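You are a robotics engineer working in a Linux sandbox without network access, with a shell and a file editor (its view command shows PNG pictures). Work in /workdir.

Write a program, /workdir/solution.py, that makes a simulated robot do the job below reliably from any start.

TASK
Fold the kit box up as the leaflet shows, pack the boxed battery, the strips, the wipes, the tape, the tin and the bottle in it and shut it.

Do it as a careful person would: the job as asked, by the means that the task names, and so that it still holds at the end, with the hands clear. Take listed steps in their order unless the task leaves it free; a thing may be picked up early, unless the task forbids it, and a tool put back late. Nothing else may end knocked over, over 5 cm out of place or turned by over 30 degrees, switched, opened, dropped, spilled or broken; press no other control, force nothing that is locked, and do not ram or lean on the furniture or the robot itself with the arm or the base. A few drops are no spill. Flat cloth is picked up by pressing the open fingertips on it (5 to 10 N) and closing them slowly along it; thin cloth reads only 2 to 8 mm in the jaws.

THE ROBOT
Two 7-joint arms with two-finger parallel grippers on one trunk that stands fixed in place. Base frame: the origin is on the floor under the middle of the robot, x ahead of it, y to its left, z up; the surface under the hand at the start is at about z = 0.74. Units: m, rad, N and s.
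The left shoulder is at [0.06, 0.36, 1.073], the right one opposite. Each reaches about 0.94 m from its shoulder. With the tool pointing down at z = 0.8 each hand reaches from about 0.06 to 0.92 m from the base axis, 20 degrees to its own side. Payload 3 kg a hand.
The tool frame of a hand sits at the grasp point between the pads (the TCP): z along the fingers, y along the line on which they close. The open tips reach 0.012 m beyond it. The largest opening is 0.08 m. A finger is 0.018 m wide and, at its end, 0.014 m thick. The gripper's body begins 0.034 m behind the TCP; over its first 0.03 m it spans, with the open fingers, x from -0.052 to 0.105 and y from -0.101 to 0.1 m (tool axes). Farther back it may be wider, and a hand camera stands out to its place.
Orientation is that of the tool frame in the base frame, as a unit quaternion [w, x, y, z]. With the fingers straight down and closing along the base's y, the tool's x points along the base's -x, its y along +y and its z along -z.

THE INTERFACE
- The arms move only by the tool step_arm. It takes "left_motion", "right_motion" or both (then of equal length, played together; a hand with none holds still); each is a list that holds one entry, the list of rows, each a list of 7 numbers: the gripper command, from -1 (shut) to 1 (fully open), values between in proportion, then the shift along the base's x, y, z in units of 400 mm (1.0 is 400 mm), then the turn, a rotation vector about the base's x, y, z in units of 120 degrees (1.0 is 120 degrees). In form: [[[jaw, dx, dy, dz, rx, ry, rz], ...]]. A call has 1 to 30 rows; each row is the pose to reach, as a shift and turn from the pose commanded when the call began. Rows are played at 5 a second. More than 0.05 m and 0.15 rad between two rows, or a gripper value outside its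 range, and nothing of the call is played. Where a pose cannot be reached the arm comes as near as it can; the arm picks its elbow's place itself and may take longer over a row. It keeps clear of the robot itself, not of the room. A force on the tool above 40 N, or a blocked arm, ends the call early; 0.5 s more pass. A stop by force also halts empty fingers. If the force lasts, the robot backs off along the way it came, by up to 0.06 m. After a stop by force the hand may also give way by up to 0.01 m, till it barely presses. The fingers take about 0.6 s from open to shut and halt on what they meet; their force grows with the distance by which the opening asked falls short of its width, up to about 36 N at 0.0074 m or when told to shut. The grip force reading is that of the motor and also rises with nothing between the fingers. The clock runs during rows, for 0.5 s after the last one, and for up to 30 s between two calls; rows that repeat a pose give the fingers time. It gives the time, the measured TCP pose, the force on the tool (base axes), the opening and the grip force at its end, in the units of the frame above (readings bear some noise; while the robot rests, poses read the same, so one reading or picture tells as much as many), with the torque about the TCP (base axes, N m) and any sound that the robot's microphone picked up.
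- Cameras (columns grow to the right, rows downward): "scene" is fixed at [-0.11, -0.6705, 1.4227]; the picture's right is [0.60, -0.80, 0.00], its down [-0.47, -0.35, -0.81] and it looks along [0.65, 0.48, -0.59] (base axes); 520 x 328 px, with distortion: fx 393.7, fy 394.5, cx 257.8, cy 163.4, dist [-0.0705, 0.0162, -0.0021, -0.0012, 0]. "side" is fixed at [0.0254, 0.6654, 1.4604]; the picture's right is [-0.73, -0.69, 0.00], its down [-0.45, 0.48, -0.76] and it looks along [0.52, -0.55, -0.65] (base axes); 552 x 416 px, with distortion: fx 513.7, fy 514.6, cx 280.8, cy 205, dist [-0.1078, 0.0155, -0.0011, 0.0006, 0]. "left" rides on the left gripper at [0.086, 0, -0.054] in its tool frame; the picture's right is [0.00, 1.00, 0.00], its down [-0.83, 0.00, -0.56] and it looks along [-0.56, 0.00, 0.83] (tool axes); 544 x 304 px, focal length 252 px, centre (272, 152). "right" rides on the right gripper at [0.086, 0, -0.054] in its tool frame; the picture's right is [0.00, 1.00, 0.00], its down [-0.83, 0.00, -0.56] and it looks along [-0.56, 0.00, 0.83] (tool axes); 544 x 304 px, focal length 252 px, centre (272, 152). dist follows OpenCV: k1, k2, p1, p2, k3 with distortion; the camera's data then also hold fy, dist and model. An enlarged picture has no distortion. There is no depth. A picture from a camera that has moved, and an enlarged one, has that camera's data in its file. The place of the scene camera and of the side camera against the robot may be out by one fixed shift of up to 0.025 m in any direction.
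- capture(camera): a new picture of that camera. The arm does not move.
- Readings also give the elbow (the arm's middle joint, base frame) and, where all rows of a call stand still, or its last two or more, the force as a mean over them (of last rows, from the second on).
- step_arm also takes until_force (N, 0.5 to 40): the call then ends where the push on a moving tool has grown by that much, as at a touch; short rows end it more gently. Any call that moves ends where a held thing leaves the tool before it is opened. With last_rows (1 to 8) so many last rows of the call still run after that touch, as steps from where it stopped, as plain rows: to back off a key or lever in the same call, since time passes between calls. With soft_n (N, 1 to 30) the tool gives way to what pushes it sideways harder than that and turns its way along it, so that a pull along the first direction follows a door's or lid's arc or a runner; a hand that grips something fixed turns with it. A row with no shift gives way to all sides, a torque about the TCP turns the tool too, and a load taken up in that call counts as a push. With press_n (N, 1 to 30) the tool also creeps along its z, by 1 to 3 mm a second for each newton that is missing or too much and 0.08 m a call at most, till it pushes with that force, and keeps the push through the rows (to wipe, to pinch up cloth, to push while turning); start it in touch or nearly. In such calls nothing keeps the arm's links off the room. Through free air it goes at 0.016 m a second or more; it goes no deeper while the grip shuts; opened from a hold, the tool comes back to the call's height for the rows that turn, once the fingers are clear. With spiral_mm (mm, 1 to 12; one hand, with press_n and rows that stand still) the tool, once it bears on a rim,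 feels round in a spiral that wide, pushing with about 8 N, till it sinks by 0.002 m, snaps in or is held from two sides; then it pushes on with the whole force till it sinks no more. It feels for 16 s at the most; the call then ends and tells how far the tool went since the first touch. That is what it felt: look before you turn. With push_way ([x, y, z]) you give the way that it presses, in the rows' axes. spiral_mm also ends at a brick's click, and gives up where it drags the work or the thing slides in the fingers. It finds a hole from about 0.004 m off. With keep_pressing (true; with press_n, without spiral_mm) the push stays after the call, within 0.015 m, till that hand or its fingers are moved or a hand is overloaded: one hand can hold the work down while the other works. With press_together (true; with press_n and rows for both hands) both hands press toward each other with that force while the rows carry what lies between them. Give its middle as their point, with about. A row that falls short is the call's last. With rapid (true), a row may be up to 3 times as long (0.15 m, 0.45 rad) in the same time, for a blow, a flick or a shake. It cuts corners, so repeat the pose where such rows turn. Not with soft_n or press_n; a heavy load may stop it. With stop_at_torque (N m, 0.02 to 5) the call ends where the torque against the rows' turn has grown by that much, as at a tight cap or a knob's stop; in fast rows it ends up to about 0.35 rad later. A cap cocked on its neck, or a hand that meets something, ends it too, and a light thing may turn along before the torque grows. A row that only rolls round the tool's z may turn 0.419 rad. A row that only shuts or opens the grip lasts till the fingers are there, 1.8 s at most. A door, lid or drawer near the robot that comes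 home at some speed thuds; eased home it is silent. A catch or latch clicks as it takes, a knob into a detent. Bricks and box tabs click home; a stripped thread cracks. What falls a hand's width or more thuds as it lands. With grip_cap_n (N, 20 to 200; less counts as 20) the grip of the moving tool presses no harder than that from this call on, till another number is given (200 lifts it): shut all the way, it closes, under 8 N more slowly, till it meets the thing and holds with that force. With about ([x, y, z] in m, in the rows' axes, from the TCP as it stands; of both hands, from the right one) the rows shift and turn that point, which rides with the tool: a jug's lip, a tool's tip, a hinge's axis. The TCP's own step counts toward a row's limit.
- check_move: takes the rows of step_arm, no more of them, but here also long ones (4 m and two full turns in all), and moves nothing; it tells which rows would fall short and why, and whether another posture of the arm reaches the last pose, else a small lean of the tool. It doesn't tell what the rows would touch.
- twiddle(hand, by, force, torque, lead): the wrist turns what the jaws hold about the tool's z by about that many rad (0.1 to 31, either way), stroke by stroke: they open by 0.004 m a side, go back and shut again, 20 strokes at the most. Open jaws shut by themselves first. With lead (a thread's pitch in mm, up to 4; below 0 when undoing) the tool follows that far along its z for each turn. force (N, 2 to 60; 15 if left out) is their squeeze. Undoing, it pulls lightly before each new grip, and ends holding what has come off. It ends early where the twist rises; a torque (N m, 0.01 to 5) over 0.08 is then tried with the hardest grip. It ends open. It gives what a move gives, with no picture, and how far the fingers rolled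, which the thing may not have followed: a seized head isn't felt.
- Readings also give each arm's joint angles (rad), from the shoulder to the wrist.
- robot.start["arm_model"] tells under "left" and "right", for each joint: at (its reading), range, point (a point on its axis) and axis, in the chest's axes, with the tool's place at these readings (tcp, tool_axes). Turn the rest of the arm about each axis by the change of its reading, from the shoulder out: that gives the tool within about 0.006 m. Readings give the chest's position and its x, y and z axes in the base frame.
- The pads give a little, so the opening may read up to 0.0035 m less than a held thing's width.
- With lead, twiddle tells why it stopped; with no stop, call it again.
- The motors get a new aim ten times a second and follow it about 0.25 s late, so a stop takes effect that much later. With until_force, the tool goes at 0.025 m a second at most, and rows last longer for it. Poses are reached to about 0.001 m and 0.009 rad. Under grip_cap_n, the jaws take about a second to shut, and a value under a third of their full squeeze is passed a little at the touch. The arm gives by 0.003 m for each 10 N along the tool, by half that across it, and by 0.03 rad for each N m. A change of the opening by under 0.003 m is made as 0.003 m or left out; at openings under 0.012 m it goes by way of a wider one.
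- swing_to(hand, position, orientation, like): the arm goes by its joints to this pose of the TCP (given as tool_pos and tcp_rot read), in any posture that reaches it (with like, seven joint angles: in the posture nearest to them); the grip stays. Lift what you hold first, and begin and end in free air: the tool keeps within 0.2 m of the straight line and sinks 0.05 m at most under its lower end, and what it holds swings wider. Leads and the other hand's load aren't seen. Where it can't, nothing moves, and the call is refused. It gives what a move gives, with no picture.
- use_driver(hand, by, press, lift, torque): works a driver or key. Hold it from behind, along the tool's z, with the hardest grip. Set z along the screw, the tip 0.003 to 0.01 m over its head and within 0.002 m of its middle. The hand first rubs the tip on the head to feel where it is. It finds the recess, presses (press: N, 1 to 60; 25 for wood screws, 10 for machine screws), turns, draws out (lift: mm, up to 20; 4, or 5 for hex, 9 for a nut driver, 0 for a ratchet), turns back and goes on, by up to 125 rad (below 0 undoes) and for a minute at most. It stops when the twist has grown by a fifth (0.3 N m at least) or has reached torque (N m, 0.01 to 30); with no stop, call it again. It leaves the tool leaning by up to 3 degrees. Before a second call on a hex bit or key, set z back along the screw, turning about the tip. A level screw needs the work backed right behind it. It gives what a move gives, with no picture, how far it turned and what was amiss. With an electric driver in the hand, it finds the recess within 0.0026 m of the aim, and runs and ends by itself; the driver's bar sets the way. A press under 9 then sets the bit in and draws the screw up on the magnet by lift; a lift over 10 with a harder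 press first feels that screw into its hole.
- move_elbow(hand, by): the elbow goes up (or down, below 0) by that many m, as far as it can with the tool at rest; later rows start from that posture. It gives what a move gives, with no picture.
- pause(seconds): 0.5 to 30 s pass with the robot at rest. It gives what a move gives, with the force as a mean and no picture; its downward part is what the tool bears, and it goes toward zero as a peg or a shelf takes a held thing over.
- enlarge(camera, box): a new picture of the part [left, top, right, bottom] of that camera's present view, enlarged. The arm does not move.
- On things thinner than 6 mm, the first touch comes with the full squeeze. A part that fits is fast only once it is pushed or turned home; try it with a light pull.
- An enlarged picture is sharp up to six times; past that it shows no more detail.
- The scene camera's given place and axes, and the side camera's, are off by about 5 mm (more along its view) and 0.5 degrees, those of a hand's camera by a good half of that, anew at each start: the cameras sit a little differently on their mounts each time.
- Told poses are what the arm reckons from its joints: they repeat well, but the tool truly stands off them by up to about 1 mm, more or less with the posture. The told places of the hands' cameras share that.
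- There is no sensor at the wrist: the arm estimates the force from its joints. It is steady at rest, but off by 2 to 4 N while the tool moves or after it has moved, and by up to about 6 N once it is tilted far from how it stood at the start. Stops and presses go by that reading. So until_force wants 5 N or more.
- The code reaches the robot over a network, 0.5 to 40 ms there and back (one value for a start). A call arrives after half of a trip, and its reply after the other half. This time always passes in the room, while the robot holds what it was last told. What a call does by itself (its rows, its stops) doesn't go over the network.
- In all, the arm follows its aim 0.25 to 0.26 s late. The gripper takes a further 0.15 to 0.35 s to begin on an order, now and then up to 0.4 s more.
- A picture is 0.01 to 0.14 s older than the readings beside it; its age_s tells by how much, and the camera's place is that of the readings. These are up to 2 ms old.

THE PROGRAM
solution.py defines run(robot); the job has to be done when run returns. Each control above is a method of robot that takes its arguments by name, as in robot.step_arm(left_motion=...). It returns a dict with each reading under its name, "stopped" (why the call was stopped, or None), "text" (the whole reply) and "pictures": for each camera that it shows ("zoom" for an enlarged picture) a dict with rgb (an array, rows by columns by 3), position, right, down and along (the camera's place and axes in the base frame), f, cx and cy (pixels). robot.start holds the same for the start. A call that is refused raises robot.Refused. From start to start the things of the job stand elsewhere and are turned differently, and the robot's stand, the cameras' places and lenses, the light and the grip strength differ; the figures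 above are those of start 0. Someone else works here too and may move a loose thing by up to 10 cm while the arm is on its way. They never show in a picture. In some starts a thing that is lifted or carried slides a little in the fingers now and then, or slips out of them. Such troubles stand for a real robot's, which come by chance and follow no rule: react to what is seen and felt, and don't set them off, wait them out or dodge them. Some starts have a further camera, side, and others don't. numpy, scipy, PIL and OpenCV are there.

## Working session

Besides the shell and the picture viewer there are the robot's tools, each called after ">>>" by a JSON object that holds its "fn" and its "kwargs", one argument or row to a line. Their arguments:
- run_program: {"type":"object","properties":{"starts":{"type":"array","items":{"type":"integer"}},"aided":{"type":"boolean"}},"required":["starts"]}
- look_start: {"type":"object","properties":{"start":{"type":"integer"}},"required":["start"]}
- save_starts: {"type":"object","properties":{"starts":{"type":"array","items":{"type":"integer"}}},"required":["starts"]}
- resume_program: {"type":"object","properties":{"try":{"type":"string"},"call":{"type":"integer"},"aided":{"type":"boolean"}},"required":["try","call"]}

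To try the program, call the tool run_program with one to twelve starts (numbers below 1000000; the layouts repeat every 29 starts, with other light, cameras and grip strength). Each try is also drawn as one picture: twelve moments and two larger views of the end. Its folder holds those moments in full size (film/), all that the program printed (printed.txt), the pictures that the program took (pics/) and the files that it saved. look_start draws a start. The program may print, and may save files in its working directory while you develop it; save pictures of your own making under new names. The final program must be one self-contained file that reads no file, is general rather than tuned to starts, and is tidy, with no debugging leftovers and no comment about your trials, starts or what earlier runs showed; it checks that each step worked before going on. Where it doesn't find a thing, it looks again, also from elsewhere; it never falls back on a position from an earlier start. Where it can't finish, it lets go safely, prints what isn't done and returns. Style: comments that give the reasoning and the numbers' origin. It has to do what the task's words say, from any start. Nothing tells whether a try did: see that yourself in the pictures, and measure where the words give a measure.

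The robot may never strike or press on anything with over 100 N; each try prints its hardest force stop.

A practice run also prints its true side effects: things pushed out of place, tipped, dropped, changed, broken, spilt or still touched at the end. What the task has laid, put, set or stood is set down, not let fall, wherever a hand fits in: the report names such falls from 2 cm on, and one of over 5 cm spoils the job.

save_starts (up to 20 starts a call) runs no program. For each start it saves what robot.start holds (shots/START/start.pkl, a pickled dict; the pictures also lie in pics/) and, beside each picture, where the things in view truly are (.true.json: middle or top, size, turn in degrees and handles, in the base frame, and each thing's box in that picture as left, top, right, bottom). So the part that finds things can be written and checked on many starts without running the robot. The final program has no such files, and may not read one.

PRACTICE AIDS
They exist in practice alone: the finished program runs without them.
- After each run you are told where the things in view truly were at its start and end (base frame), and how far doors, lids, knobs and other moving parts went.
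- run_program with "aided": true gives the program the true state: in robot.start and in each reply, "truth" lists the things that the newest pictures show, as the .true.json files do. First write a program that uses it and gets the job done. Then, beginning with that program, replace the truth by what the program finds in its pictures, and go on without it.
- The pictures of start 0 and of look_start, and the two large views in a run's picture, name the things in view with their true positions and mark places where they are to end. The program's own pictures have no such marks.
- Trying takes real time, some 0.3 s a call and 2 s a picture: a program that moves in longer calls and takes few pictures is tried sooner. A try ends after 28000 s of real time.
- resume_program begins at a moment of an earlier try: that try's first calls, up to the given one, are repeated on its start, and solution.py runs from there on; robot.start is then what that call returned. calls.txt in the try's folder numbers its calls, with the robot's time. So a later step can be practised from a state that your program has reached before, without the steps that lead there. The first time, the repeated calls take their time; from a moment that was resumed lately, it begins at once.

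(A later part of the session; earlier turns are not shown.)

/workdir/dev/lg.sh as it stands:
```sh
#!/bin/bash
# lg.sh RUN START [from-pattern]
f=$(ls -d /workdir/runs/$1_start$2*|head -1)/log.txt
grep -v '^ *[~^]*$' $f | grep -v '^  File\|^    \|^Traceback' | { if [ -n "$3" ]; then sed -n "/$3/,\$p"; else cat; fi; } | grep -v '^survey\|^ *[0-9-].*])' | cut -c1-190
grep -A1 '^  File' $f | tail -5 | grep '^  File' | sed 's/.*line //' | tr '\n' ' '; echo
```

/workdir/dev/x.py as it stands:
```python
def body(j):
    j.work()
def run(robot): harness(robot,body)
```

```bash
cd /workdir; echo == 58; dev/lg.sh 056 58 | grep -v 'check share\|^plan\|pinched\|released' | head -70 | cut -c1-170; echo == 61; dev/lg.sh 056 61 '==== front' | grep -v 'check share\|^plan' | head -22 | cut -c1-170;  echo == 62; dev/lg.sh 056 62 '==== front' | grep -v 'check share\|^plan' | head -18 | cut -c1-170; echo == 80; dev/lg.sh 056 80 '==== far side' | grep -v 'check share\|^plan' | head -32 | cut -c1-170
```

```text
== 58
==== survey #0 t=0
edge [280.  -0.] leaflet [ 684. -112.  740.] clutter 235 {'battery': [569.0, 374.0], 'strips': [534.0, -457.0], 'wipes': [530.0, 227.0], 'tape': [355.0, -429.0], 'tin': [
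==== near side #17 t=22
#30 down 3.4: t=38 r(171.0,-38.6,0.8) F(-1,0,0) op0.0 
#32 preload: t=41 r(162.2,-38.5,1.3) F(18,1,5) op0.0 l(-42.6,-45.4,6.7) F(5,-4,29) op0.0 off(-2,-0,0d,tilt0) 
   #33 STOP stopped in row 5 (left hand): the force on the tool passed its limit at 40 N (the readings are from after the stop); the commanded pose is now the measured on
!!!! UPSET stopped in row 5 (left hand): the force on the tool passed its limit at 40 N (the readings are from after the stop); the commanded pose is now the measured one
==== near side #33 t=42
#38 inspect share 1.00 +-0.3 moved [-4.7, 1.5],-0.2 err [0.5, 1.7],-0.3 
#51 down 3.4: t=66 r(171.1,-38.0,1.4) F(0,0,2) op0.0 off(-2,-1,0d,tilt0) 
#53 preload: t=69 r(163.1,-37.7,1.2) F(19,-2,5) op0.0 l(-42.0,-45.5,6.4) F(6,-5,29) op0.0 off(-2,-1,0d,tilt0) 
#54 lifted: t=74 r(152.7,-37.0,27.4) F(19,1,6) op0.0 off(-5,1,0d,tilt0) Rs=31
#57 54: t=81 r(145.0,-37.7,29.5) F(8,0,1) op0.0 off(-5,1,0d,tilt0) Rs=47
   #58 STOP stopped in row 4 (right hand): the force on the tool passed its limit at 40 N (the readings are from after the stop); the commanded pose is now the measured o
!!!! UPSET stopped in row 4 (right hand): the force on the tool passed its limit at 40 N (the readings are from after the stop); the commanded pose is now the measured on
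==== near side #58 t=82
#64 inspect share 1.00 +-0.4 moved [-18.1, 6.5],-1.3 err [0.5, 1.7],-0.3 near side=21/23
#75 54: t=106 r(144.8,-37.9,27.6) F(6,-1,1) op0.0 Rs=54
#76 aside: t=108 r(144.8,68.6,29.9) F(6,-5,4) op0.0 off(-4,3,2d,tilt0) Rs=46
#77 folded: t=111 r(86.5,69.8,26.3) F(1,-2,5) op0.0 off(-4,3,2d,tilt0) Rs=132
#82 inspect share 0.88 +-0.4 moved [-2.9, 4.0],1.9 err [0.9, 1.4],0.2 near side=79/78
==== far side #82 t=122
#88 slid: t=134 r(108.5,49.9,22.9) F(-1,-1,0) op2.8 off(-0,-2,0d,tilt0) 
#92 inspect share 0.83 +-0.5 moved [0.9, 0.0],0.1 err [1.1, 2.0],-0.1 
#105 down 3.3: t=156 l(-170.4,37.9,0.6) F(2,-0,2) op0.0 Rs=78
#107 preload: t=159 l(-163.6,37.2,4.3) F(-19,2,1) op0.0 r(39.6,45.8,3.6) F(6,1,31) op0.0 Ls=4
#108 lifted: t=165 l(-149.2,36.5,36.1) F(-18,-1,12) op0.0 off(2,-1,0d,tilt0) Ls=44
#111 54: t=172 l(-139.0,38.1,31.7) F(-4,-1,1) op0.0 off(2,-1,0d,tilt0) Ls=61
#112 aside: t=174 l(-142.9,-67.6,32.4) F(-4,4,3) op0.9 off(3,-2,1d,tilt0) Ls=53
#113 folded: t=177 l(-85.8,-69.1,27.5) F(-3,0,3) op0.0 off(3,-2,1d,tilt0) Ls=134
#118 inspect share 0.90 +-0.4 moved [4.9, 0.2],1.3 err [1.8, 2.2],0.3 far side=76
==== near front ear #118 t=189
==== far front ear #134 t=220
==== near back ear #144 t=244
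==== far back ear #160 t=276
==== front #170 t=303
#183 down 3.1: t=318 l(0.5,-212.4,1.6) F(0,-0,2) op0.0 off(-0,-2,0d,tilt0) 
#185 preload: t=321 l(1.0,-208.0,1.2) F(1,-14,1) op0.0 r(-0.7,18.8,3.4) F(6,4,26) op0.0 off(-0,-2,0d,tilt0) 
#187 lifted: t=330 l(-0.0,-163.3,62.8) F(1,-10,3) op0.0 off(-0,-2,0d,tilt0) top=12 front=4
!!!! UPSET the box has moved ['step', 'fold_front', 'roll_front', 'check']
==== front #195 t=339
#200 inspect share 0.95 +-0.4 moved [1.8, 0.8],0.6 err [1.9, 2.6],0.1 near side=81/78 front=11/4 top=5/12 inner=-1/-1
#213 down 3.6: t=362 l(-0.0,-211.7,0.6) F(1,0,1) op0.0 off(-1,-1,0d,tilt0) top=10
#215 preload: t=365 l(0.1,-203.3,1.3) F(0,-13,4) op0.0 r(-0.5,21.1,3.5) F(5,3,25) op0.0 off(-1,-1,0d,tilt0) inner=2 top=15 front=-0
#217 lifted: t=374 l(-0.2,-163.9,62.4) F(1,-8,6) op0.0 inner=12 top=40 front=24
!!!! UPSET the box has moved ['step', 'fold_front', 'roll_front', 'check']
==== front #225 t=383
#230 inspect share 0.97 +-0.5 moved [0.3, 1.9],0.2 err [1.7, 1.6],0.3 front=17/9 top=11/21 inner=6/1
#243 down 3.4: t=407 l(-0.4,-212.8,1.4) F(1,-1,2) op0.0 off(-2,-0,0d,tilt0) inner=-1 top=15 front=6
#245 preload: t=410 l(-0.9,-205.5,2.6) F(0,-15,7) op0.0 r(-1.2,21.7,3.6) F(5,3,24) op0.0 off(-2,-0,0d,tilt0) inner=3 top=27 front=-0
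#247 lifted: t=419 l(-0.8,-163.1,62.7) F(1,-6,5) op0.0 off(-2,1,0d,tilt0) inner=11 top=49 front=18
!!!! UPSET the box has moved ['step', 'fold_front', 'roll_front', 'check']
==== front #255 t=428
#260 inspect share 0.95 +-0.5 moved [0.1, 2.7],0.1 err [1.7, 1.9],0.2 front=16/8 top=10/24 inner=7/1
#273 down 3.5: t=452 l(0.4,-211.9,0.8) F(1,-0,1) op0.0 inner=-1 top=16 front=6
#275 preload: t=455 l(0.1,-206.4,2.9) F(1,-13,6) op0.0 r(-0.6,20.8,3.7) F(4,3,25) op0.0 inner=3 top=27 front=-0
#277 lifted: t=464 l(0.3,-164.0,62.8) F(1,-6,3) op0.0 inner=10 top=51 front=17
!!!! UPSET the box has moved ['step', 'fold_front', 'roll_front', 'check']

== 61
==== front #151 t=279
#164 down 3.1: t=294 l(0.5,-211.7,0.4) F(2,1,4) op0.0 
#166 preload: t=298 l(0.5,-206.6,0.4) F(2,-13,6) op0.0 r(-2.4,20.4,3.5) F(7,7,24) op0.0 
#168 lifted: t=306 l(0.0,-160.3,60.6) F(1,-12,2) op0.0 top=21
   #171 right hand out of reach, approached as far as the arm can: row 3 (row 3: the arm would meet the other arm; short by 0.021 m and 0.0 rad)
!!!! UPSET out of reach ['step', 'fold_front', 'roll_front', 'hold', 'hover', 'go', 'play']
==== front #171 t=310
#176 inspect share 0.98 +-0.5 moved [0.3, 0.5],0.3 err [0.6, -0.3],0.6 front=3/-0 top=13/20 inner=4/-1
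#189 down 3.7: t=333 l(-1.1,-212.0,0.9) F(-1,-0,0) op0.0 top=15
#191 preload: t=336 l(-0.6,-201.8,2.4) F(0,-13,4) op0.0 r(-1.2,20.4,3.4) F(7,8,25) op0.0 top=17
#193 lifted: t=344 l(-0.4,-162.9,63.0) F(3,-12,4) op0.0 inner=10 top=49 front=19
   #196 right hand out of reach, approached as far as the arm can: row 3 (row 3: the arm would meet the other arm; short by 0.018 m and 0.0 rad)
!!!! UPSET out of reach ['step', 'fold_front', 'roll_front', 'hold', 'hover', 'go', 'play']
==== front #196 t=348
#201 inspect share 0.99 +-0.5 moved [0.3, 0.7],0.2 err [1.2, 0.5],0.5 front=11/6 top=15/25 inner=8/1
!!!! UPSET the card is not felt where it should be ['step', 'fold_front', 'raise_front', 'meet_edge', 'touch']
==== front #214 t=371
#219 inspect share 1.00 +-0.4 moved [0.6, 1.0],-0.3 err [0.6, -0.5],0.6 front=7/4 top=11/18 inner=2/-2
#232 down 3.1: t=393 l(-0.5,-212.1,0.4) F(-1,1,5) op0.0 inner=-1 top=16 front=5
#234 preload: t=396 l(0.0,-206.2,0.4) F(-0,-13,6) op0.0 r(-1.5,21.2,3.4) F(6,7,24) op0.0 inner=2 top=24 front=-0
#236 lifted: t=405 l(0.2,-162.5,60.4) F(1,-10,3) op0.0 inner=10 top=54 front=15
   #239 right hand out of reach, approached as far as the arm can: row 3 (row 3: the arm would meet the other arm; short by 0.018 m and 0.0 rad)
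== 62
==== front #189 t=342
#202 down 4.2: t=357 r(0.8,-212.6,1.5) F(-0,-2,-0) op0.0 
#204 preload: t=360 r(0.9,-206.8,1.6) F(-1,-14,0) op0.0 l(-0.8,20.0,4.0) F(6,6,25) op0.0 
#206 lifted: t=369 r(0.5,-176.2,64.4) F(-0,-10,4) op0.0 inner=14 top=32 front=17
!!!! UPSET the box has moved ['step', 'fold_front', 'roll_front', 'check']
==== front #214 t=379
#219 inspect share 0.94 +-0.4 moved [0.8, -0.5],-0.3 err [0.1, 0.1],-0.2 top=10/13 inner=-1/1
#232 down 4.1: t=401 r(0.8,-212.4,1.4) F(-1,-2,-1) op0.0 inner=-1 top=9 front=6
#234 preload: t=404 r(0.3,-205.8,2.4) F(2,-13,2) op0.0 l(0.2,19.9,3.9) F(6,7,25) op0.0 inner=4 top=17 front=-0
#236 lifted: t=413 r(-0.1,-166.4,63.9) F(-0,-8,4) op0.0 inner=13 top=38 front=22
!!!! UPSET the box has moved ['step', 'fold_front', 'roll_front', 'check']
==== front #244 t=423
#249 inspect share 0.90 +-0.5 moved [0.8, -0.6],-0.3 err [-0.1, 0.2],-0.1 front=12/8 top=11/18 inner=3/1
#263 down 3.9: t=446 r(-0.6,-210.9,2.1) F(0,-3,0) op0.0 inner=-1 top=13 front=6
#265 preload: t=449 r(-0.4,-205.7,2.4) F(-0,-14,4) op0.0 l(-2.2,19.8,3.8) F(6,7,24) op0.0 inner=3 top=23 front=-0
#267 lifted: t=458 r(-0.9,-164.6,63.1) F(1,-9,5) op0.0 inner=11 top=43 front=21
!!!! UPSET the box has moved ['step', 'fold_front', 'roll_front', 'check']
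==== front #275 t=468
== 80
==== far side #78 t=117
aside bottle [ 455.         -300.77541097  749.        ] 0 0.662853115375786
grasp bottle [ 474. -237.  749.] 269 cost 2.9 right -91 40 True
  seen bottle [(0.93, [0.5, -0.5, 0.0], -1)] ([-160.0, 340.0, 9.0], 0)
#85 gripped: t=130 r(-160.5,339.4,6.7) F(-1,-2,1) op29.4 
in hand bottle []
#91 set: t=138 r(-185.7,398.7,7.1) F(0,-1,1) op29.4 
#97 inspect share 0.93 +-0.4 moved [0.4, 0.1],0.1 err [0.6, -0.5],0.3 
#102 pinched: t=153 r(109.5,50.0,22.3) F(2,-1,-1) op2.6 Rs=84
#103 slid: t=158 r(109.3,49.0,22.8) F(0,-1,-1) op2.6 
#107 inspect share 0.94 +-0.4 moved [0.8, -1.1],0.2 err [0.7, -0.2],0.2 
   #116 STOP stopped in row 7 (right hand): the arm was blocked (hand on something outside); the commanded pose is now the measured one
!!!! UPSET stopped in row 7 (right hand): the arm was blocked (hand on something outside); the commanded pose is now the measured one ['step', 'fold_side', 'fold_panel', 
==== far side #116 t=174
   #118 right hand out of reach, approached as far as the arm can: row 4 (row 4: the arm would meet the other arm; short by 0.007 m and 0.0 rad)
!!!! UPSET out of reach ['let_go', 'move', 'play']
==== far side #118 t=177
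   #120 right hand out of reach, approached as far as the arm can: row 5 (row 5: the arm would meet the other arm; short by 0.006 m and 0.0 rad)
!!!! UPSET out of reach ['let_go', 'move', 'play']
==== far side #120 t=180
   #122 right hand out of reach, approached as far as the arm can: row 5 (row 5: the arm would meet the other arm; short by 0.006 m and 0.0 rad)
!!!! UPSET out of reach ['let_go', 'move', 'play']
   #124 right hand out of reach, approached as far as the arm can: row 5 (row 5: the arm would meet the other arm; short by 0.005 m and 0.0 rad)
<run_path>.Upset: out of reach
191, in move 184, in play 
```

```bash
cd /workdir && for s in 61 62 80; do echo == $s; dev/lg.sh 056 $s | sed '/front ear/,$d' | grep -v 'check share\|^plan\|pinched\|released\|^edge\|seen\|grasp\|aside [a-z]\|gripped\|in hand\| set:\|slid' | head -32 | cut -c1-150; done; grep -n "def fold_front" -A32 dev/job_v1.py | cut -c1-200; ls runs/056_start80 runs/056_start80/film
```

```text
== 61
==== survey #0 t=0
==== near side #17 t=22
#30 down 3.4: t=38 l(169.5,37.9,0.8) F(-1,-1,0) op0.0 
   #32 STOP stopped in row 4 (right hand): the force on the tool passed its limit at 40 N (the readings are from after the stop); the commanded pose i
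!!!! UPSET stopped in row 4 (right hand): the force on the tool passed its limit at 40 N (the readings are from after the stop); the commanded pose is
==== near side #32 t=40
#37 inspect share 1.00 +-0.4 moved [-4.0, -1.5],0.0 err [0.0, -0.5],0.4 
#50 down 3.3: t=62 l(170.3,38.0,0.6) F(-1,-1,1) op0.0 
#52 preload: t=65 l(162.1,37.6,1.2) F(19,-3,6) op0.0 r(-42.1,45.0,6.5) F(2,7,29) op0.3 off(-3,-1,-1d,tilt0) 
#53 lifted: t=71 l(152.5,37.9,26.8) F(21,-1,7) op0.0 off(-6,-2,0d,tilt0) Rs=30
#56 54: t=77 l(145.9,37.5,28.4) F(9,-0,3) op0.0 off(-6,-2,0d,tilt0) Rs=45
#57 aside: t=80 l(138.7,-68.8,29.0) F(5,4,0) op0.0 off(-9,-5,-2d,tilt0) Rs=49
#58 folded: t=82 l(80.4,-69.7,26.1) F(2,3,7) op0.0 off(-9,-5,-2d,tilt0) Rs=134
#63 inspect share 0.97 +-0.4 moved [-7.0, -3.4],-1.4 err [0.3, 0.1],0.4 
==== far side #63 t=93
#73 inspect share 0.95 +-0.4 moved [0.7, -0.6],0.1 err [0.7, -0.6],0.3 
#86 down 3.0: t=130 l(-170.4,38.3,0.0) F(2,1,3) op0.0 Rs=78
#88 preload: t=133 l(-164.7,37.3,1.2) F(-19,2,0) op0.0 r(39.3,45.8,3.6) F(7,8,29) op0.0 
#89 lifted: t=139 l(-154.8,36.5,30.7) F(-18,2,7) op0.0 off(1,-2,0d,tilt0) Ls=35
#92 54: t=145 l(-145.5,37.3,32.5) F(-6,3,0) op0.0 off(0,-2,0d,tilt0) Ls=53
#93 aside: t=148 l(-144.3,-69.1,32.9) F(-8,5,2) op0.0 off(3,-4,1d,tilt0) Ls=50
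#94 folded: t=150 l(-87.2,-70.8,28.1) F(-1,2,6) op0.0 off(3,-4,1d,tilt0) Ls=132
#99 inspect share 0.90 +-0.4 moved [3.9, -3.6],1.9 err [0.4, -0.2],0.5 far side=77
== 62
==== survey #0 t=0
==== near side #18 t=26
#31 down 4.0: t=42 r(170.4,37.5,2.0) F(1,-1,0) op0.0 
   #33 STOP stopped in row 3 (right hand): the force on the tool passed its limit at 40 N (the readings are from after the stop); the commanded pose i
!!!! UPSET stopped in row 3 (right hand): the force on the tool passed its limit at 40 N (the readings are from after the stop); the commanded pose is
==== near side #33 t=44
   #34 STOP stopped in row 1 (right hand): the force on the tool passed its limit at 40 N (the readings are from after the stop); the commanded pose i
#39 inspect share 1.00 +-0.4 moved [-3.5, -1.4],-0.2 err [-0.9, 0.2],0.3 
#52 down 4.3: t=69 r(170.6,37.0,1.8) F(1,-2,0) op0.0 
#54 preload: t=72 r(163.2,37.0,1.3) F(19,-5,7) op0.0 l(-42.2,46.1,6.6) F(2,6,29) op0.0 
#55 lifted: t=77 r(153.1,36.9,27.7) F(20,-4,6) op0.0 off(-4,-1,-1d,tilt0) Ls=31
#58 54: t=84 r(147.3,37.3,28.3) F(8,-1,1) op0.0 off(-5,-2,-1d,tilt0) Ls=43
   #59 STOP stopped in row 4 (right hand): the force on the tool passed its limit at 40 N (the readings are from after the stop); the commanded pose i
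!!!! UPSET stopped in row 4 (right hand): the force on the tool passed its limit at 40 N (the readings are from after the stop); the commanded pose is
==== near side #59 t=85
#65 inspect share 1.00 +-0.5 moved [-12.8, -2.0],0.1 err [-1.1, 0.1],0.2 near side=20/23
#76 54: t=110 r(146.4,37.3,26.3) F(6,-5,1) op0.0 Ls=54
#77 aside: t=113 r(143.9,-68.4,29.3) F(5,2,-0) op0.0 off(-3,-4,2d,tilt0) Ls=49
#78 folded: t=116 r(85.8,-69.5,27.0) F(2,2,5) op0.0 off(-3,-4,2d,tilt0) Ls=134
#83 inspect share 0.96 +-0.4 moved [-2.2, -3.0],1.8 err [0.4, -0.4],-0.0 
==== far side #83 t=127
#101 inspect share 0.88 +-0.4 moved [-0.2, -0.1],0.1 err [0.2, -0.5],0.0 
#111 inspect share 0.82 +-0.4 moved [-0.3, 0.2],-0.2 err [-0.3, 0.2],0.0 
#124 down 4.4: t=189 r(-170.0,38.5,2.4) F(-0,-1,1) op0.0 Ls=78
#126 preload: t=192 r(-164.5,36.1,5.2) F(-19,0,0) op0.0 l(38.5,47.8,3.6) F(7,6,30) op0.0 Rs=4
#127 lifted: t=198 r(-150.8,36.0,36.7) F(-17,-1,10) op0.0 off(2,-0,-1d,tilt0) Rs=42
#130 54: t=205 r(-142.5,38.6,30.2) F(-4,0,0) op0.0 off(2,-0,-1d,tilt0) Rs=58
#131 aside: t=208 r(-144.1,-67.6,31.4) F(-5,3,1) op0.0 off(3,-2,-1d,tilt0) Rs=51
#132 folded: t=210 r(-87.3,-69.4,27.5) F(-3,-2,6) op0.0 off(3,-2,-2d,tilt0) Rs=134
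#137 inspect share 0.87 +-0.4 moved [2.7, -1.6],-1.5 err [0.0, 0.6],0.3 far side=79
== 80
==== survey #0 t=0
==== near side #17 t=22
#30 down 3.1: t=37 l(171.1,38.8,0.3) F(-1,1,2) op0.0 
#32 preload: t=40 l(163.6,38.1,0.4) F(19,0,6) op0.0 r(-41.3,45.5,6.7) F(3,5,30) op0.0 
#33 lifted: t=46 l(153.1,38.2,27.1) F(20,1,7) op0.0 off(-4,-1,-0d,tilt0) Rs=31
#36 54: t=52 l(145.7,38.2,29.0) F(7,2,4) op0.0 off(-4,-1,-0d,tilt0) Rs=47
   #37 STOP stopped in row 4 (left hand): the force on the tool passed its limit at 40 N (the readings are from after the stop); the commanded pose is
!!!! UPSET stopped in row 4 (left hand): the force on the tool passed its limit at 40 N (the readings are from after the stop); the commanded pose is 
==== near side #37 t=53
#43 inspect share 1.00 +-0.5 moved [-13.2, -2.8],-0.4 err [-0.8, -0.3],-0.2 near side=20/23
#54 54: t=77 l(145.9,36.9,28.1) F(5,-0,4) op0.0 Rs=55
   #55 STOP stopped in row 4 (left hand): the force on the tool passed its limit at 40 N (the readings are from after the stop); the commanded pose is
!!!! UPSET stopped in row 4 (left hand): the force on the tool passed its limit at 40 N (the readings are from after the stop); the commanded pose is 
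==== near side #55 t=78
#60 inspect share 0.99 +-0.4 moved [-3.4, -2.1],-0.6 err [-0.9, -0.3],0.1 near side=22/25
#71 54: t=101 l(144.8,38.7,29.1) F(5,-1,1) op0.0 off(2,0,-1d,tilt0) Rs=58
#72 aside: t=103 l(143.7,-67.9,30.0) F(4,4,2) op0.3 off(-1,-2,-2d,tilt0) Rs=52
#73 folded: t=106 l(86.0,-68.6,26.9) F(2,4,7) op0.3 off(-1,-2,-2d,tilt0) Rs=135
#78 inspect share 0.90 +-0.5 moved [-0.5, -2.3],-1.7 err [0.2, -0.6],0.2 near side=79/78
==== far side #78 t=117
#97 inspect share 0.93 +-0.4 moved [0.4, 0.1],0.1 err [0.6, -0.5],0.3 
#107 inspect share 0.94 +-0.4 moved [0.8, -1.1],0.2 err [0.7, -0.2],0.2 
   #116 STOP stopped in row 7 (right hand): the arm was blocked (hand on something outside); the commanded pose is now the measured one
!!!! UPSET stopped in row 7 (right hand): the arm was blocked (hand on something outside); the commanded pose is now the measured one ['step', 'fold_s
==== far side #116 t=174
   #118 right hand out of reach, approached as far as the arm can: row 4 (row 4: the arm would meet the other arm; short by 0.007 m and 0.0 rad)
!!!! UPSET out of reach ['let_go', 'move', 'play']
==== far side #118 t=177
   #120 right hand out of reach, approached as far as the arm can: row 5 (row 5: the arm would meet the other arm; short by 0.006 m and 0.0 rad)
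!!!! UPSET out of reach ['let_go', 'move', 'play']
==== far side #120 t=180
   #122 right hand out of reach, approached as far as the arm can: row 5 (row 5: the arm would meet the other arm; short by 0.006 m and 0.0 rad)
runs/056_start80:
calls.txt
film
film.png
log.txt
pics
printed.txt
solution.py
states.pkl
views.pkl

runs/056_start80/film:
00_0s.png
01_17s.png
02_33s.png
03_46s.png
04_57s.png
05_77s.png
06_89s.png
07_112s.png
08_126s.png
09_142s.png
10_167s.png
11_186s.png
```

```bash
cd /workdir && grep -n "    def " dev/job_v1.py | tr '\n' ' ' | cut -c1-900; echo; for r in runs/02[4-7]*; do echo $r; cat $r/log.txt 2>/dev/null | head -16 | cut -c1-200; done
```

```text
2:    def __init__(self, robot): 5:    def locate(self): 9:    def tip(self, hand, part=TIP): 12:    def lift(self, hand, height=110): 16:    def over(self, hand, p, R, opening=None, height=110, part=TIP): 25:    def touch(self, hand, p, R, part=TIP): 34:    def grab_edge(self, hand, holder, edge, out, R, push=13): 54:    def hold(self, hand, u, v, R, opening=0, push=25, top=3): 60:    def fold_flat(self, hand, holder, hinge, out, length, R, angle, hold=6, push=13, aside=(0, 0, 0)): 93:    def drag(self, hand, goal): 102:    def fold_ear(self, hand, su, sv, angle=150, hold=6): 107:        def grip(a, h=31): 124:    def bear(self, hand, push=25): 127:    def raise_front(self, hand, holder): 142:    def roll(self, hand, holder): 153:        def state(front, top, inner, r, opening, lean): 166:    def latch(self, hand, holder): 191:    def hold_front(self, hand): 195:    def raise_lid(self, 

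runs/024_start16
#96 held: t=196 l(0.5,-199.6,110.7) F(-1,0,0) op0 r(0.5,20.1,3.4) F(8,6,25) op0 B=583,17,741,180,0 RBe=87 LBe=87 Rs=81 Ls=80 LFe=87
   #99 STOP touch
top 3.526021921934232
#101 down: t=202 l(0.9,-212.5,0.4) F(0,1,0) op0 B=583,17,741,180,0 LBe=87 RBe=87 Ls=80 Rs=81 LFe=87
#102 met: t=203 l(0.2,-207.3,0.9) F(-1,-3,-0) op0 B=583,17,741,180,0 LBe=87 RBe=87 Ls=80 Rs=81 LFe=87
#103 preload: t=205 l(-0.0,-206.7,0.9) F(-0,-11,1) op0 B=583,17,741,180,0 LBe=87 RBe=87 Ls=80 Rs=81 LFe=87
#105 lifted: t=214 l(-0.2,-181.1,63.5) F(2,-9,5) op0 B=583,17,741,180,0 inner=14 top=18 front=23 LBe=87 RBe=87 Ls=80 Rs=81 RFe=87
#106 eased: t=216 l(0.1,-210.9,23.3) F(-1,1,0) op0 B=583,17,741,180,0 top=6 front=9 LBe=87 RBe=87 Ls=80 Rs=81 LFe=87
#107 again: t=217 l(0.5,-215.1,3.4) F(-1,-1,1) op0 B=583,17,741,180,0 top=6 front=9 LBe=87 RBe=87 Ls=80 Rs=81 LFe=87
   #110 STOP touch
#112 held: t=223 l(0.3,-215.4,3.3) F(-0,-1,0) op0 r(0.5,215.1,3.3) F(9,1,25) op0 B=583,17,741,180,0 top=6 front=9 RFe=87
#114 engaged: t=226 l(-0.2,-206.4,6.2) F(-0,-8,2) op0 B=583,17,741,180,0 top=6 front=9 RFe=87
#115 up: t=230 l(-0.1,-179.3,57.4) F(-0,-5,-1) op0 B=583,17,743,180,1 inner=9 top=15 front=29 RFe=87
#116 roll (45, 75, 35, 0, 0): t=231 l(-0.2,-152.0,76.8) F(-1,-5,0) op0 B=583,17,741,-180,0 inner=10 top=16 front=48 RFe=87 LFe=87
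#117 roll (60, 90, 35, 0, 0): t=233 l(-0.3,-130.5,86.8) F(-2,-2,1) op0 B=583,17,742,-180,0 inner=9 top=14 front=63 RFe=87 LFe=87
#118 roll (75, 115, 35, 5, 25): t=234 l(-0.0,-113.5,86.7) F(-2,-4,1) op25 B=583,17,742,-180,0 inner=6 top=11 front=85 RFe=88 LFe=88
runs/025_start16
#96 held: t=195 l(0.1,-200.0,111.0) F(-1,0,-1) op0 r(-1.0,20.1,3.6) F(8,7,24) op0 B=583,17,741,180,0 LBe=87 RBe=87 Ls=80 Rs=81 LFe=87
   #99 STOP touch
top 3.2520955832352634
#101 down: t=202 l(0.3,-212.3,0.4) F(-1,-0,2) op0 B=583,17,741,180,0 LBe=87 RBe=87 Ls=80 Rs=81 LFe=87
#102 met: t=203 l(-0.2,-207.0,1.0) F(0,-3,2) op0 B=583,17,741,180,0 LBe=87 RBe=87 Ls=80 Rs=81 LFe=87
#103 preload: t=204 l(0.1,-206.7,0.9) F(0,-11,2) op0 B=583,17,741,180,0 LBe=87 RBe=87 Ls=80 Rs=81 LFe=87
#105 lifted: t=213 l(0.1,-182.9,63.0) F(0,-10,3) op0 B=583,17,741,180,0 inner=13 top=14 front=24 LBe=87 RBe=87 Ls=80 Rs=81 RFe=87
#106 eased: t=215 l(0.5,-211.7,23.9) F(1,1,1) op0 B=583,17,741,180,0 front=10 LBe=87 RBe=87 Ls=80 Rs=81 LFe=87
#107 again: t=216 l(-0.2,-215.9,4.0) F(1,-0,0) op0 B=583,17,741,180,0 front=10 LBe=87 RBe=87 Ls=80 Rs=81 LFe=87
   #110 STOP touch
#112 held: t=223 l(0.1,-216.3,3.3) F(-0,-0,-0) op0 r(-0.2,215.6,3.4) F(8,2,23) op0 B=583,17,741,180,0 front=9 RFe=87
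#114 engaged: t=226 l(0.9,-204.3,12.3) F(1,-6,1) op0 B=583,17,741,180,0 front=9 RFe=87
#115 up: t=230 l(1.1,-181.1,63.1) F(0,-5,-2) op0 B=583,17,743,180,1 inner=8 top=10 front=31 RFe=87
#116 roll (47, 72, 38, 0, 0): t=231 l(0.6,-154.2,81.1) F(1,-6,4) op0 B=583,17,741,180,0 inner=14 top=15 front=46 RFe=87
#117 roll (60, 88, 38, 0, 0): t=233 l(0.3,-131.8,89.7) F(-0,-5,0) op0 B=583,17,741,180,0 inner=10 top=11 front=64 RFe=87 LFe=87
#118 roll (72, 108, 38, 10, 25): t=234 l(1.1,-119.1,87.8) F(0,-4,0) op25 B=583,17,742,180,0 inner=6 top=7 front=83 RFe=88 LFe=88
runs/026_start16
#96 held: t=195 l(0.1,-200.0,111.0) F(-1,0,-1) op0 r(-1.0,20.1,3.6) F(8,7,24) op0 B=583,17,741,180,0 LBe=87 RBe=87 Ls=80 Rs=81 LFe=87
   #99 STOP touch
top 3.2520955832352634
#101 down: t=202 l(0.3,-212.3,0.4) F(-1,-0,2) op0 B=583,17,741,180,0 LBe=87 RBe=87 Ls=80 Rs=81 LFe=87
#102 met: t=203 l(-0.2,-207.0,1.0) F(0,-3,2) op0 B=583,17,741,180,0 LBe=87 RBe=87 Ls=80 Rs=81 LFe=87
#103 preload: t=204 l(0.1,-206.7,0.9) F(0,-11,2) op0 B=583,17,741,180,0 LBe=87 RBe=87 Ls=80 Rs=81 LFe=87
#105 lifted: t=213 l(0.1,-182.9,62.8) F(-1,-9,3) op0 B=583,17,741,180,0 inner=13 top=14 front=24 LBe=87 RBe=87 Ls=80 Rs=81 RFe=87
#106 eased: t=215 l(0.2,-210.8,23.9) F(1,1,1) op0 B=583,17,741,180,0 front=10 LBe=87 RBe=87 Ls=80 Rs=81 LFe=87
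#107 again: t=216 l(0.3,-215.3,3.6) F(-0,-1,1) op0 B=583,17,741,180,0 front=10 LBe=87 RBe=87 Ls=80 Rs=81 LFe=87
#112 held: t=222 l(-0.1,-215.4,3.6) F(-1,-0,0) op0 r(0.1,215.8,3.4) F(9,3,25) op0 B=583,17,741,180,0 front=9 RFe=87
#114 engaged: t=226 l(-0.2,-204.5,13.3) F(-1,-6,1) op0 B=583,17,741,180,0 front=10 RFe=87
#115 up: t=229 l(-0.1,-180.4,64.2) F(-1,-6,0) op0 B=583,17,743,180,1 inner=8 top=10 front=32 RFe=87
#116 roll (48, 70, 38, 0, 0): t=231 l(0.0,-155.0,82.0) F(-1,-6,5) op0 B=583,17,741,180,0 inner=12 top=13 front=47 RFe=87
#117 roll (65, 85, 38, 0, 0): t=233 l(-0.1,-129.6,92.0) F(-1,-4,1) op0 B=583,17,741,180,0 inner=9 top=10 front=66 RFe=87 LFe=87
#118 roll (82, 97, 38, 0, 0): t=234 l(0.3,-106.1,96.3) F(0,-4,-0) op0 B=583,17,742,180,0 inner=7 top=8 front=82 RFe=88 LFe=88
#119 roll (90, 110, 38, 5, 25): t=235 l(-0.0,-101.7,92.9) F(-0,-3,1) op25 B=583,17,742,180,0 inner=7 top=9 front=92 RFe=99 LFe=98
runs/027_start16
#96 held: t=195 l(0.6,-200.6,110.4) F(-1,2,-1) op0 r(0.3,18.6,3.6) F(8,4,24) op0 B=583,17,741,180,0 RBe=87 LBe=87 Rs=81 Ls=80 RFe=87
   #99 STOP touch
top 3.2260998434008687
#101 down: t=201 l(1.2,-212.8,1.2) F(-0,-1,1) op0 B=583,17,741,180,0 LBe=87 RBe=87 Ls=80 Rs=81 LFe=87
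#102 met: t=202 l(0.7,-207.0,0.5) F(-1,-3,-1) op0 B=583,17,741,180,0 LBe=87 RBe=87 Ls=80 Rs=81 LFe=87
#103 preload: t=204 l(0.9,-206.6,0.5) F(-0,-12,-1) op0 B=583,17,741,180,0 LBe=87 RBe=87 Ls=80 Rs=81 LFe=87
#105 lifted: t=213 l(0.4,-181.9,63.3) F(0,-11,4) op0 B=583,17,741,180,0 inner=14 top=15 front=24 LBe=87 RBe=87 Ls=80 Rs=81 RFe=87
#106 eased: t=215 l(0.7,-211.1,23.9) F(0,-1,0) op0 B=583,17,741,180,0 top=2 front=10 LBe=87 RBe=87 Ls=80 Rs=81 LFe=87
#107 again: t=216 l(0.4,-215.7,4.1) F(-0,1,-0) op0 B=583,17,741,180,0 top=2 front=10 LBe=87 RBe=87 Ls=80 Rs=81 LFe=87
#112 held: t=223 l(-0.1,-216.0,3.5) F(-1,-1,0) op0 r(0.1,215.1,4.2) F(5,0,11) op0 B=583,17,741,180,0 top=2 front=9 RFe=87
#114 engaged: t=226 l(-0.2,-203.6,12.2) F(-1,-8,1) op0 B=583,17,741,180,0 top=2 front=10 RFe=87
#115 up: t=230 l(0.1,-179.6,63.4) F(0,-4,-0) op0 B=583,17,743,180,1 inner=9 top=11 front=31 RFe=87
#116 roll (48, 12, 11, 38, 0): t=232 l(-0.3,-153.8,81.1) F(2,-6,3) op0 B=583,17,741,180,0 inner=11 top=14 front=48 RFe=87
#117 roll (66, 10, 9, 38, 0): t=233 l(0.0,-129.1,91.2) F(-1,-4,2) op0 B=583,17,741,180,0 inner=9 top=11 front=66 RFe=87 LFe=87
#118 roll (83, 8, 7, 38, 0): t=235 l(0.0,-104.5,95.8) F(0,-4,0) op0 B=583,17,742,180,0 inner=7 top=9 front=82 RFe=88 LFe=88
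#119 roll (91, 11, 9, 37, 25): t=236 l(-0.3,-100.9,93.5) F(-2,-3,2) op25 B=583,17,742,180,0 inner=8 top=11 front=92 RFe=99 LFe=98
```

View /workdir/runs/056_start80/film/11_186s.png

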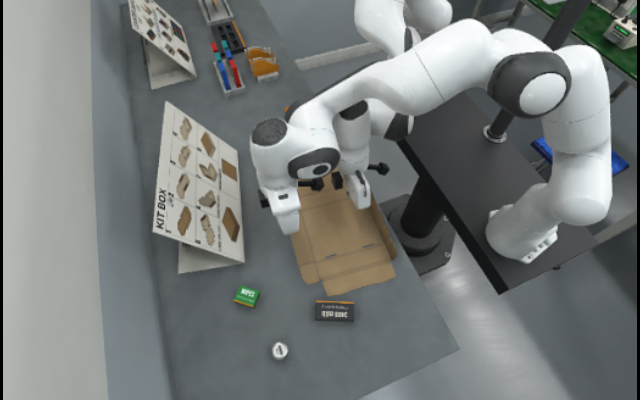

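```bash
cd /workdir && ls dev && wc -l dev/*.py && cat dev/mk.sh
```

```text
core.py
core_v1.py
data.py
dbg.py
job.py
job_v1.py
l.sh
last.sh
layouts.py
lg.sh
lib0.py
mk.sh
mock.py
mont.py
ortho.py
overview.py
packopt.py
packopt2.py
piv.py
plan.py
t1.py
t2.py
t3.py
t4.py
t5.py
t6.py
t7.py
t8.py
t9.py
things.py
vision.py
x.py
x1.py
x2.py
x3.py
x4.py
x5.py
x6.py
x7.py
   212 dev/core.py
   160 dev/core_v1.py
    17 dev/data.py
   108 dev/dbg.py
   804 dev/job.py
   304 dev/job_v1.py
    17 dev/layouts.py
    53 dev/lib0.py
    51 dev/mock.py
    13 dev/mont.py
    23 dev/ortho.py
    11 dev/overview.py
    49 dev/packopt.py
    49 dev/packopt2.py
    14 dev/piv.py
   116 dev/plan.py
    41 dev/t1.py
    10 dev/t2.py
    15 dev/t3.py
    32 dev/t4.py
    12 dev/t5.py
    13 dev/t6.py
    15 dev/t7.py
    25 dev/t8.py
    28 dev/t9.py
   159 dev/things.py
   235 dev/vision.py
     3 dev/x.py
    17 dev/x1.py
    24 dev/x2.py
    14 dev/x3.py
    21 dev/x4.py
    30 dev/x5.py
    15 dev/x6.py
    12 dev/x7.py
  2722 total
#!/bin/bash
cd /workdir; cat dev/core.py dev/dbg.py dev/vision.py dev/things.py dev/plan.py dev/job.py dev/x.py > solution.py; python3 -c "exec(open('solution.py').read())"; python3 -m pyflakes solution.py 2>/dev/null | grep -i undefined; date +%T
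```

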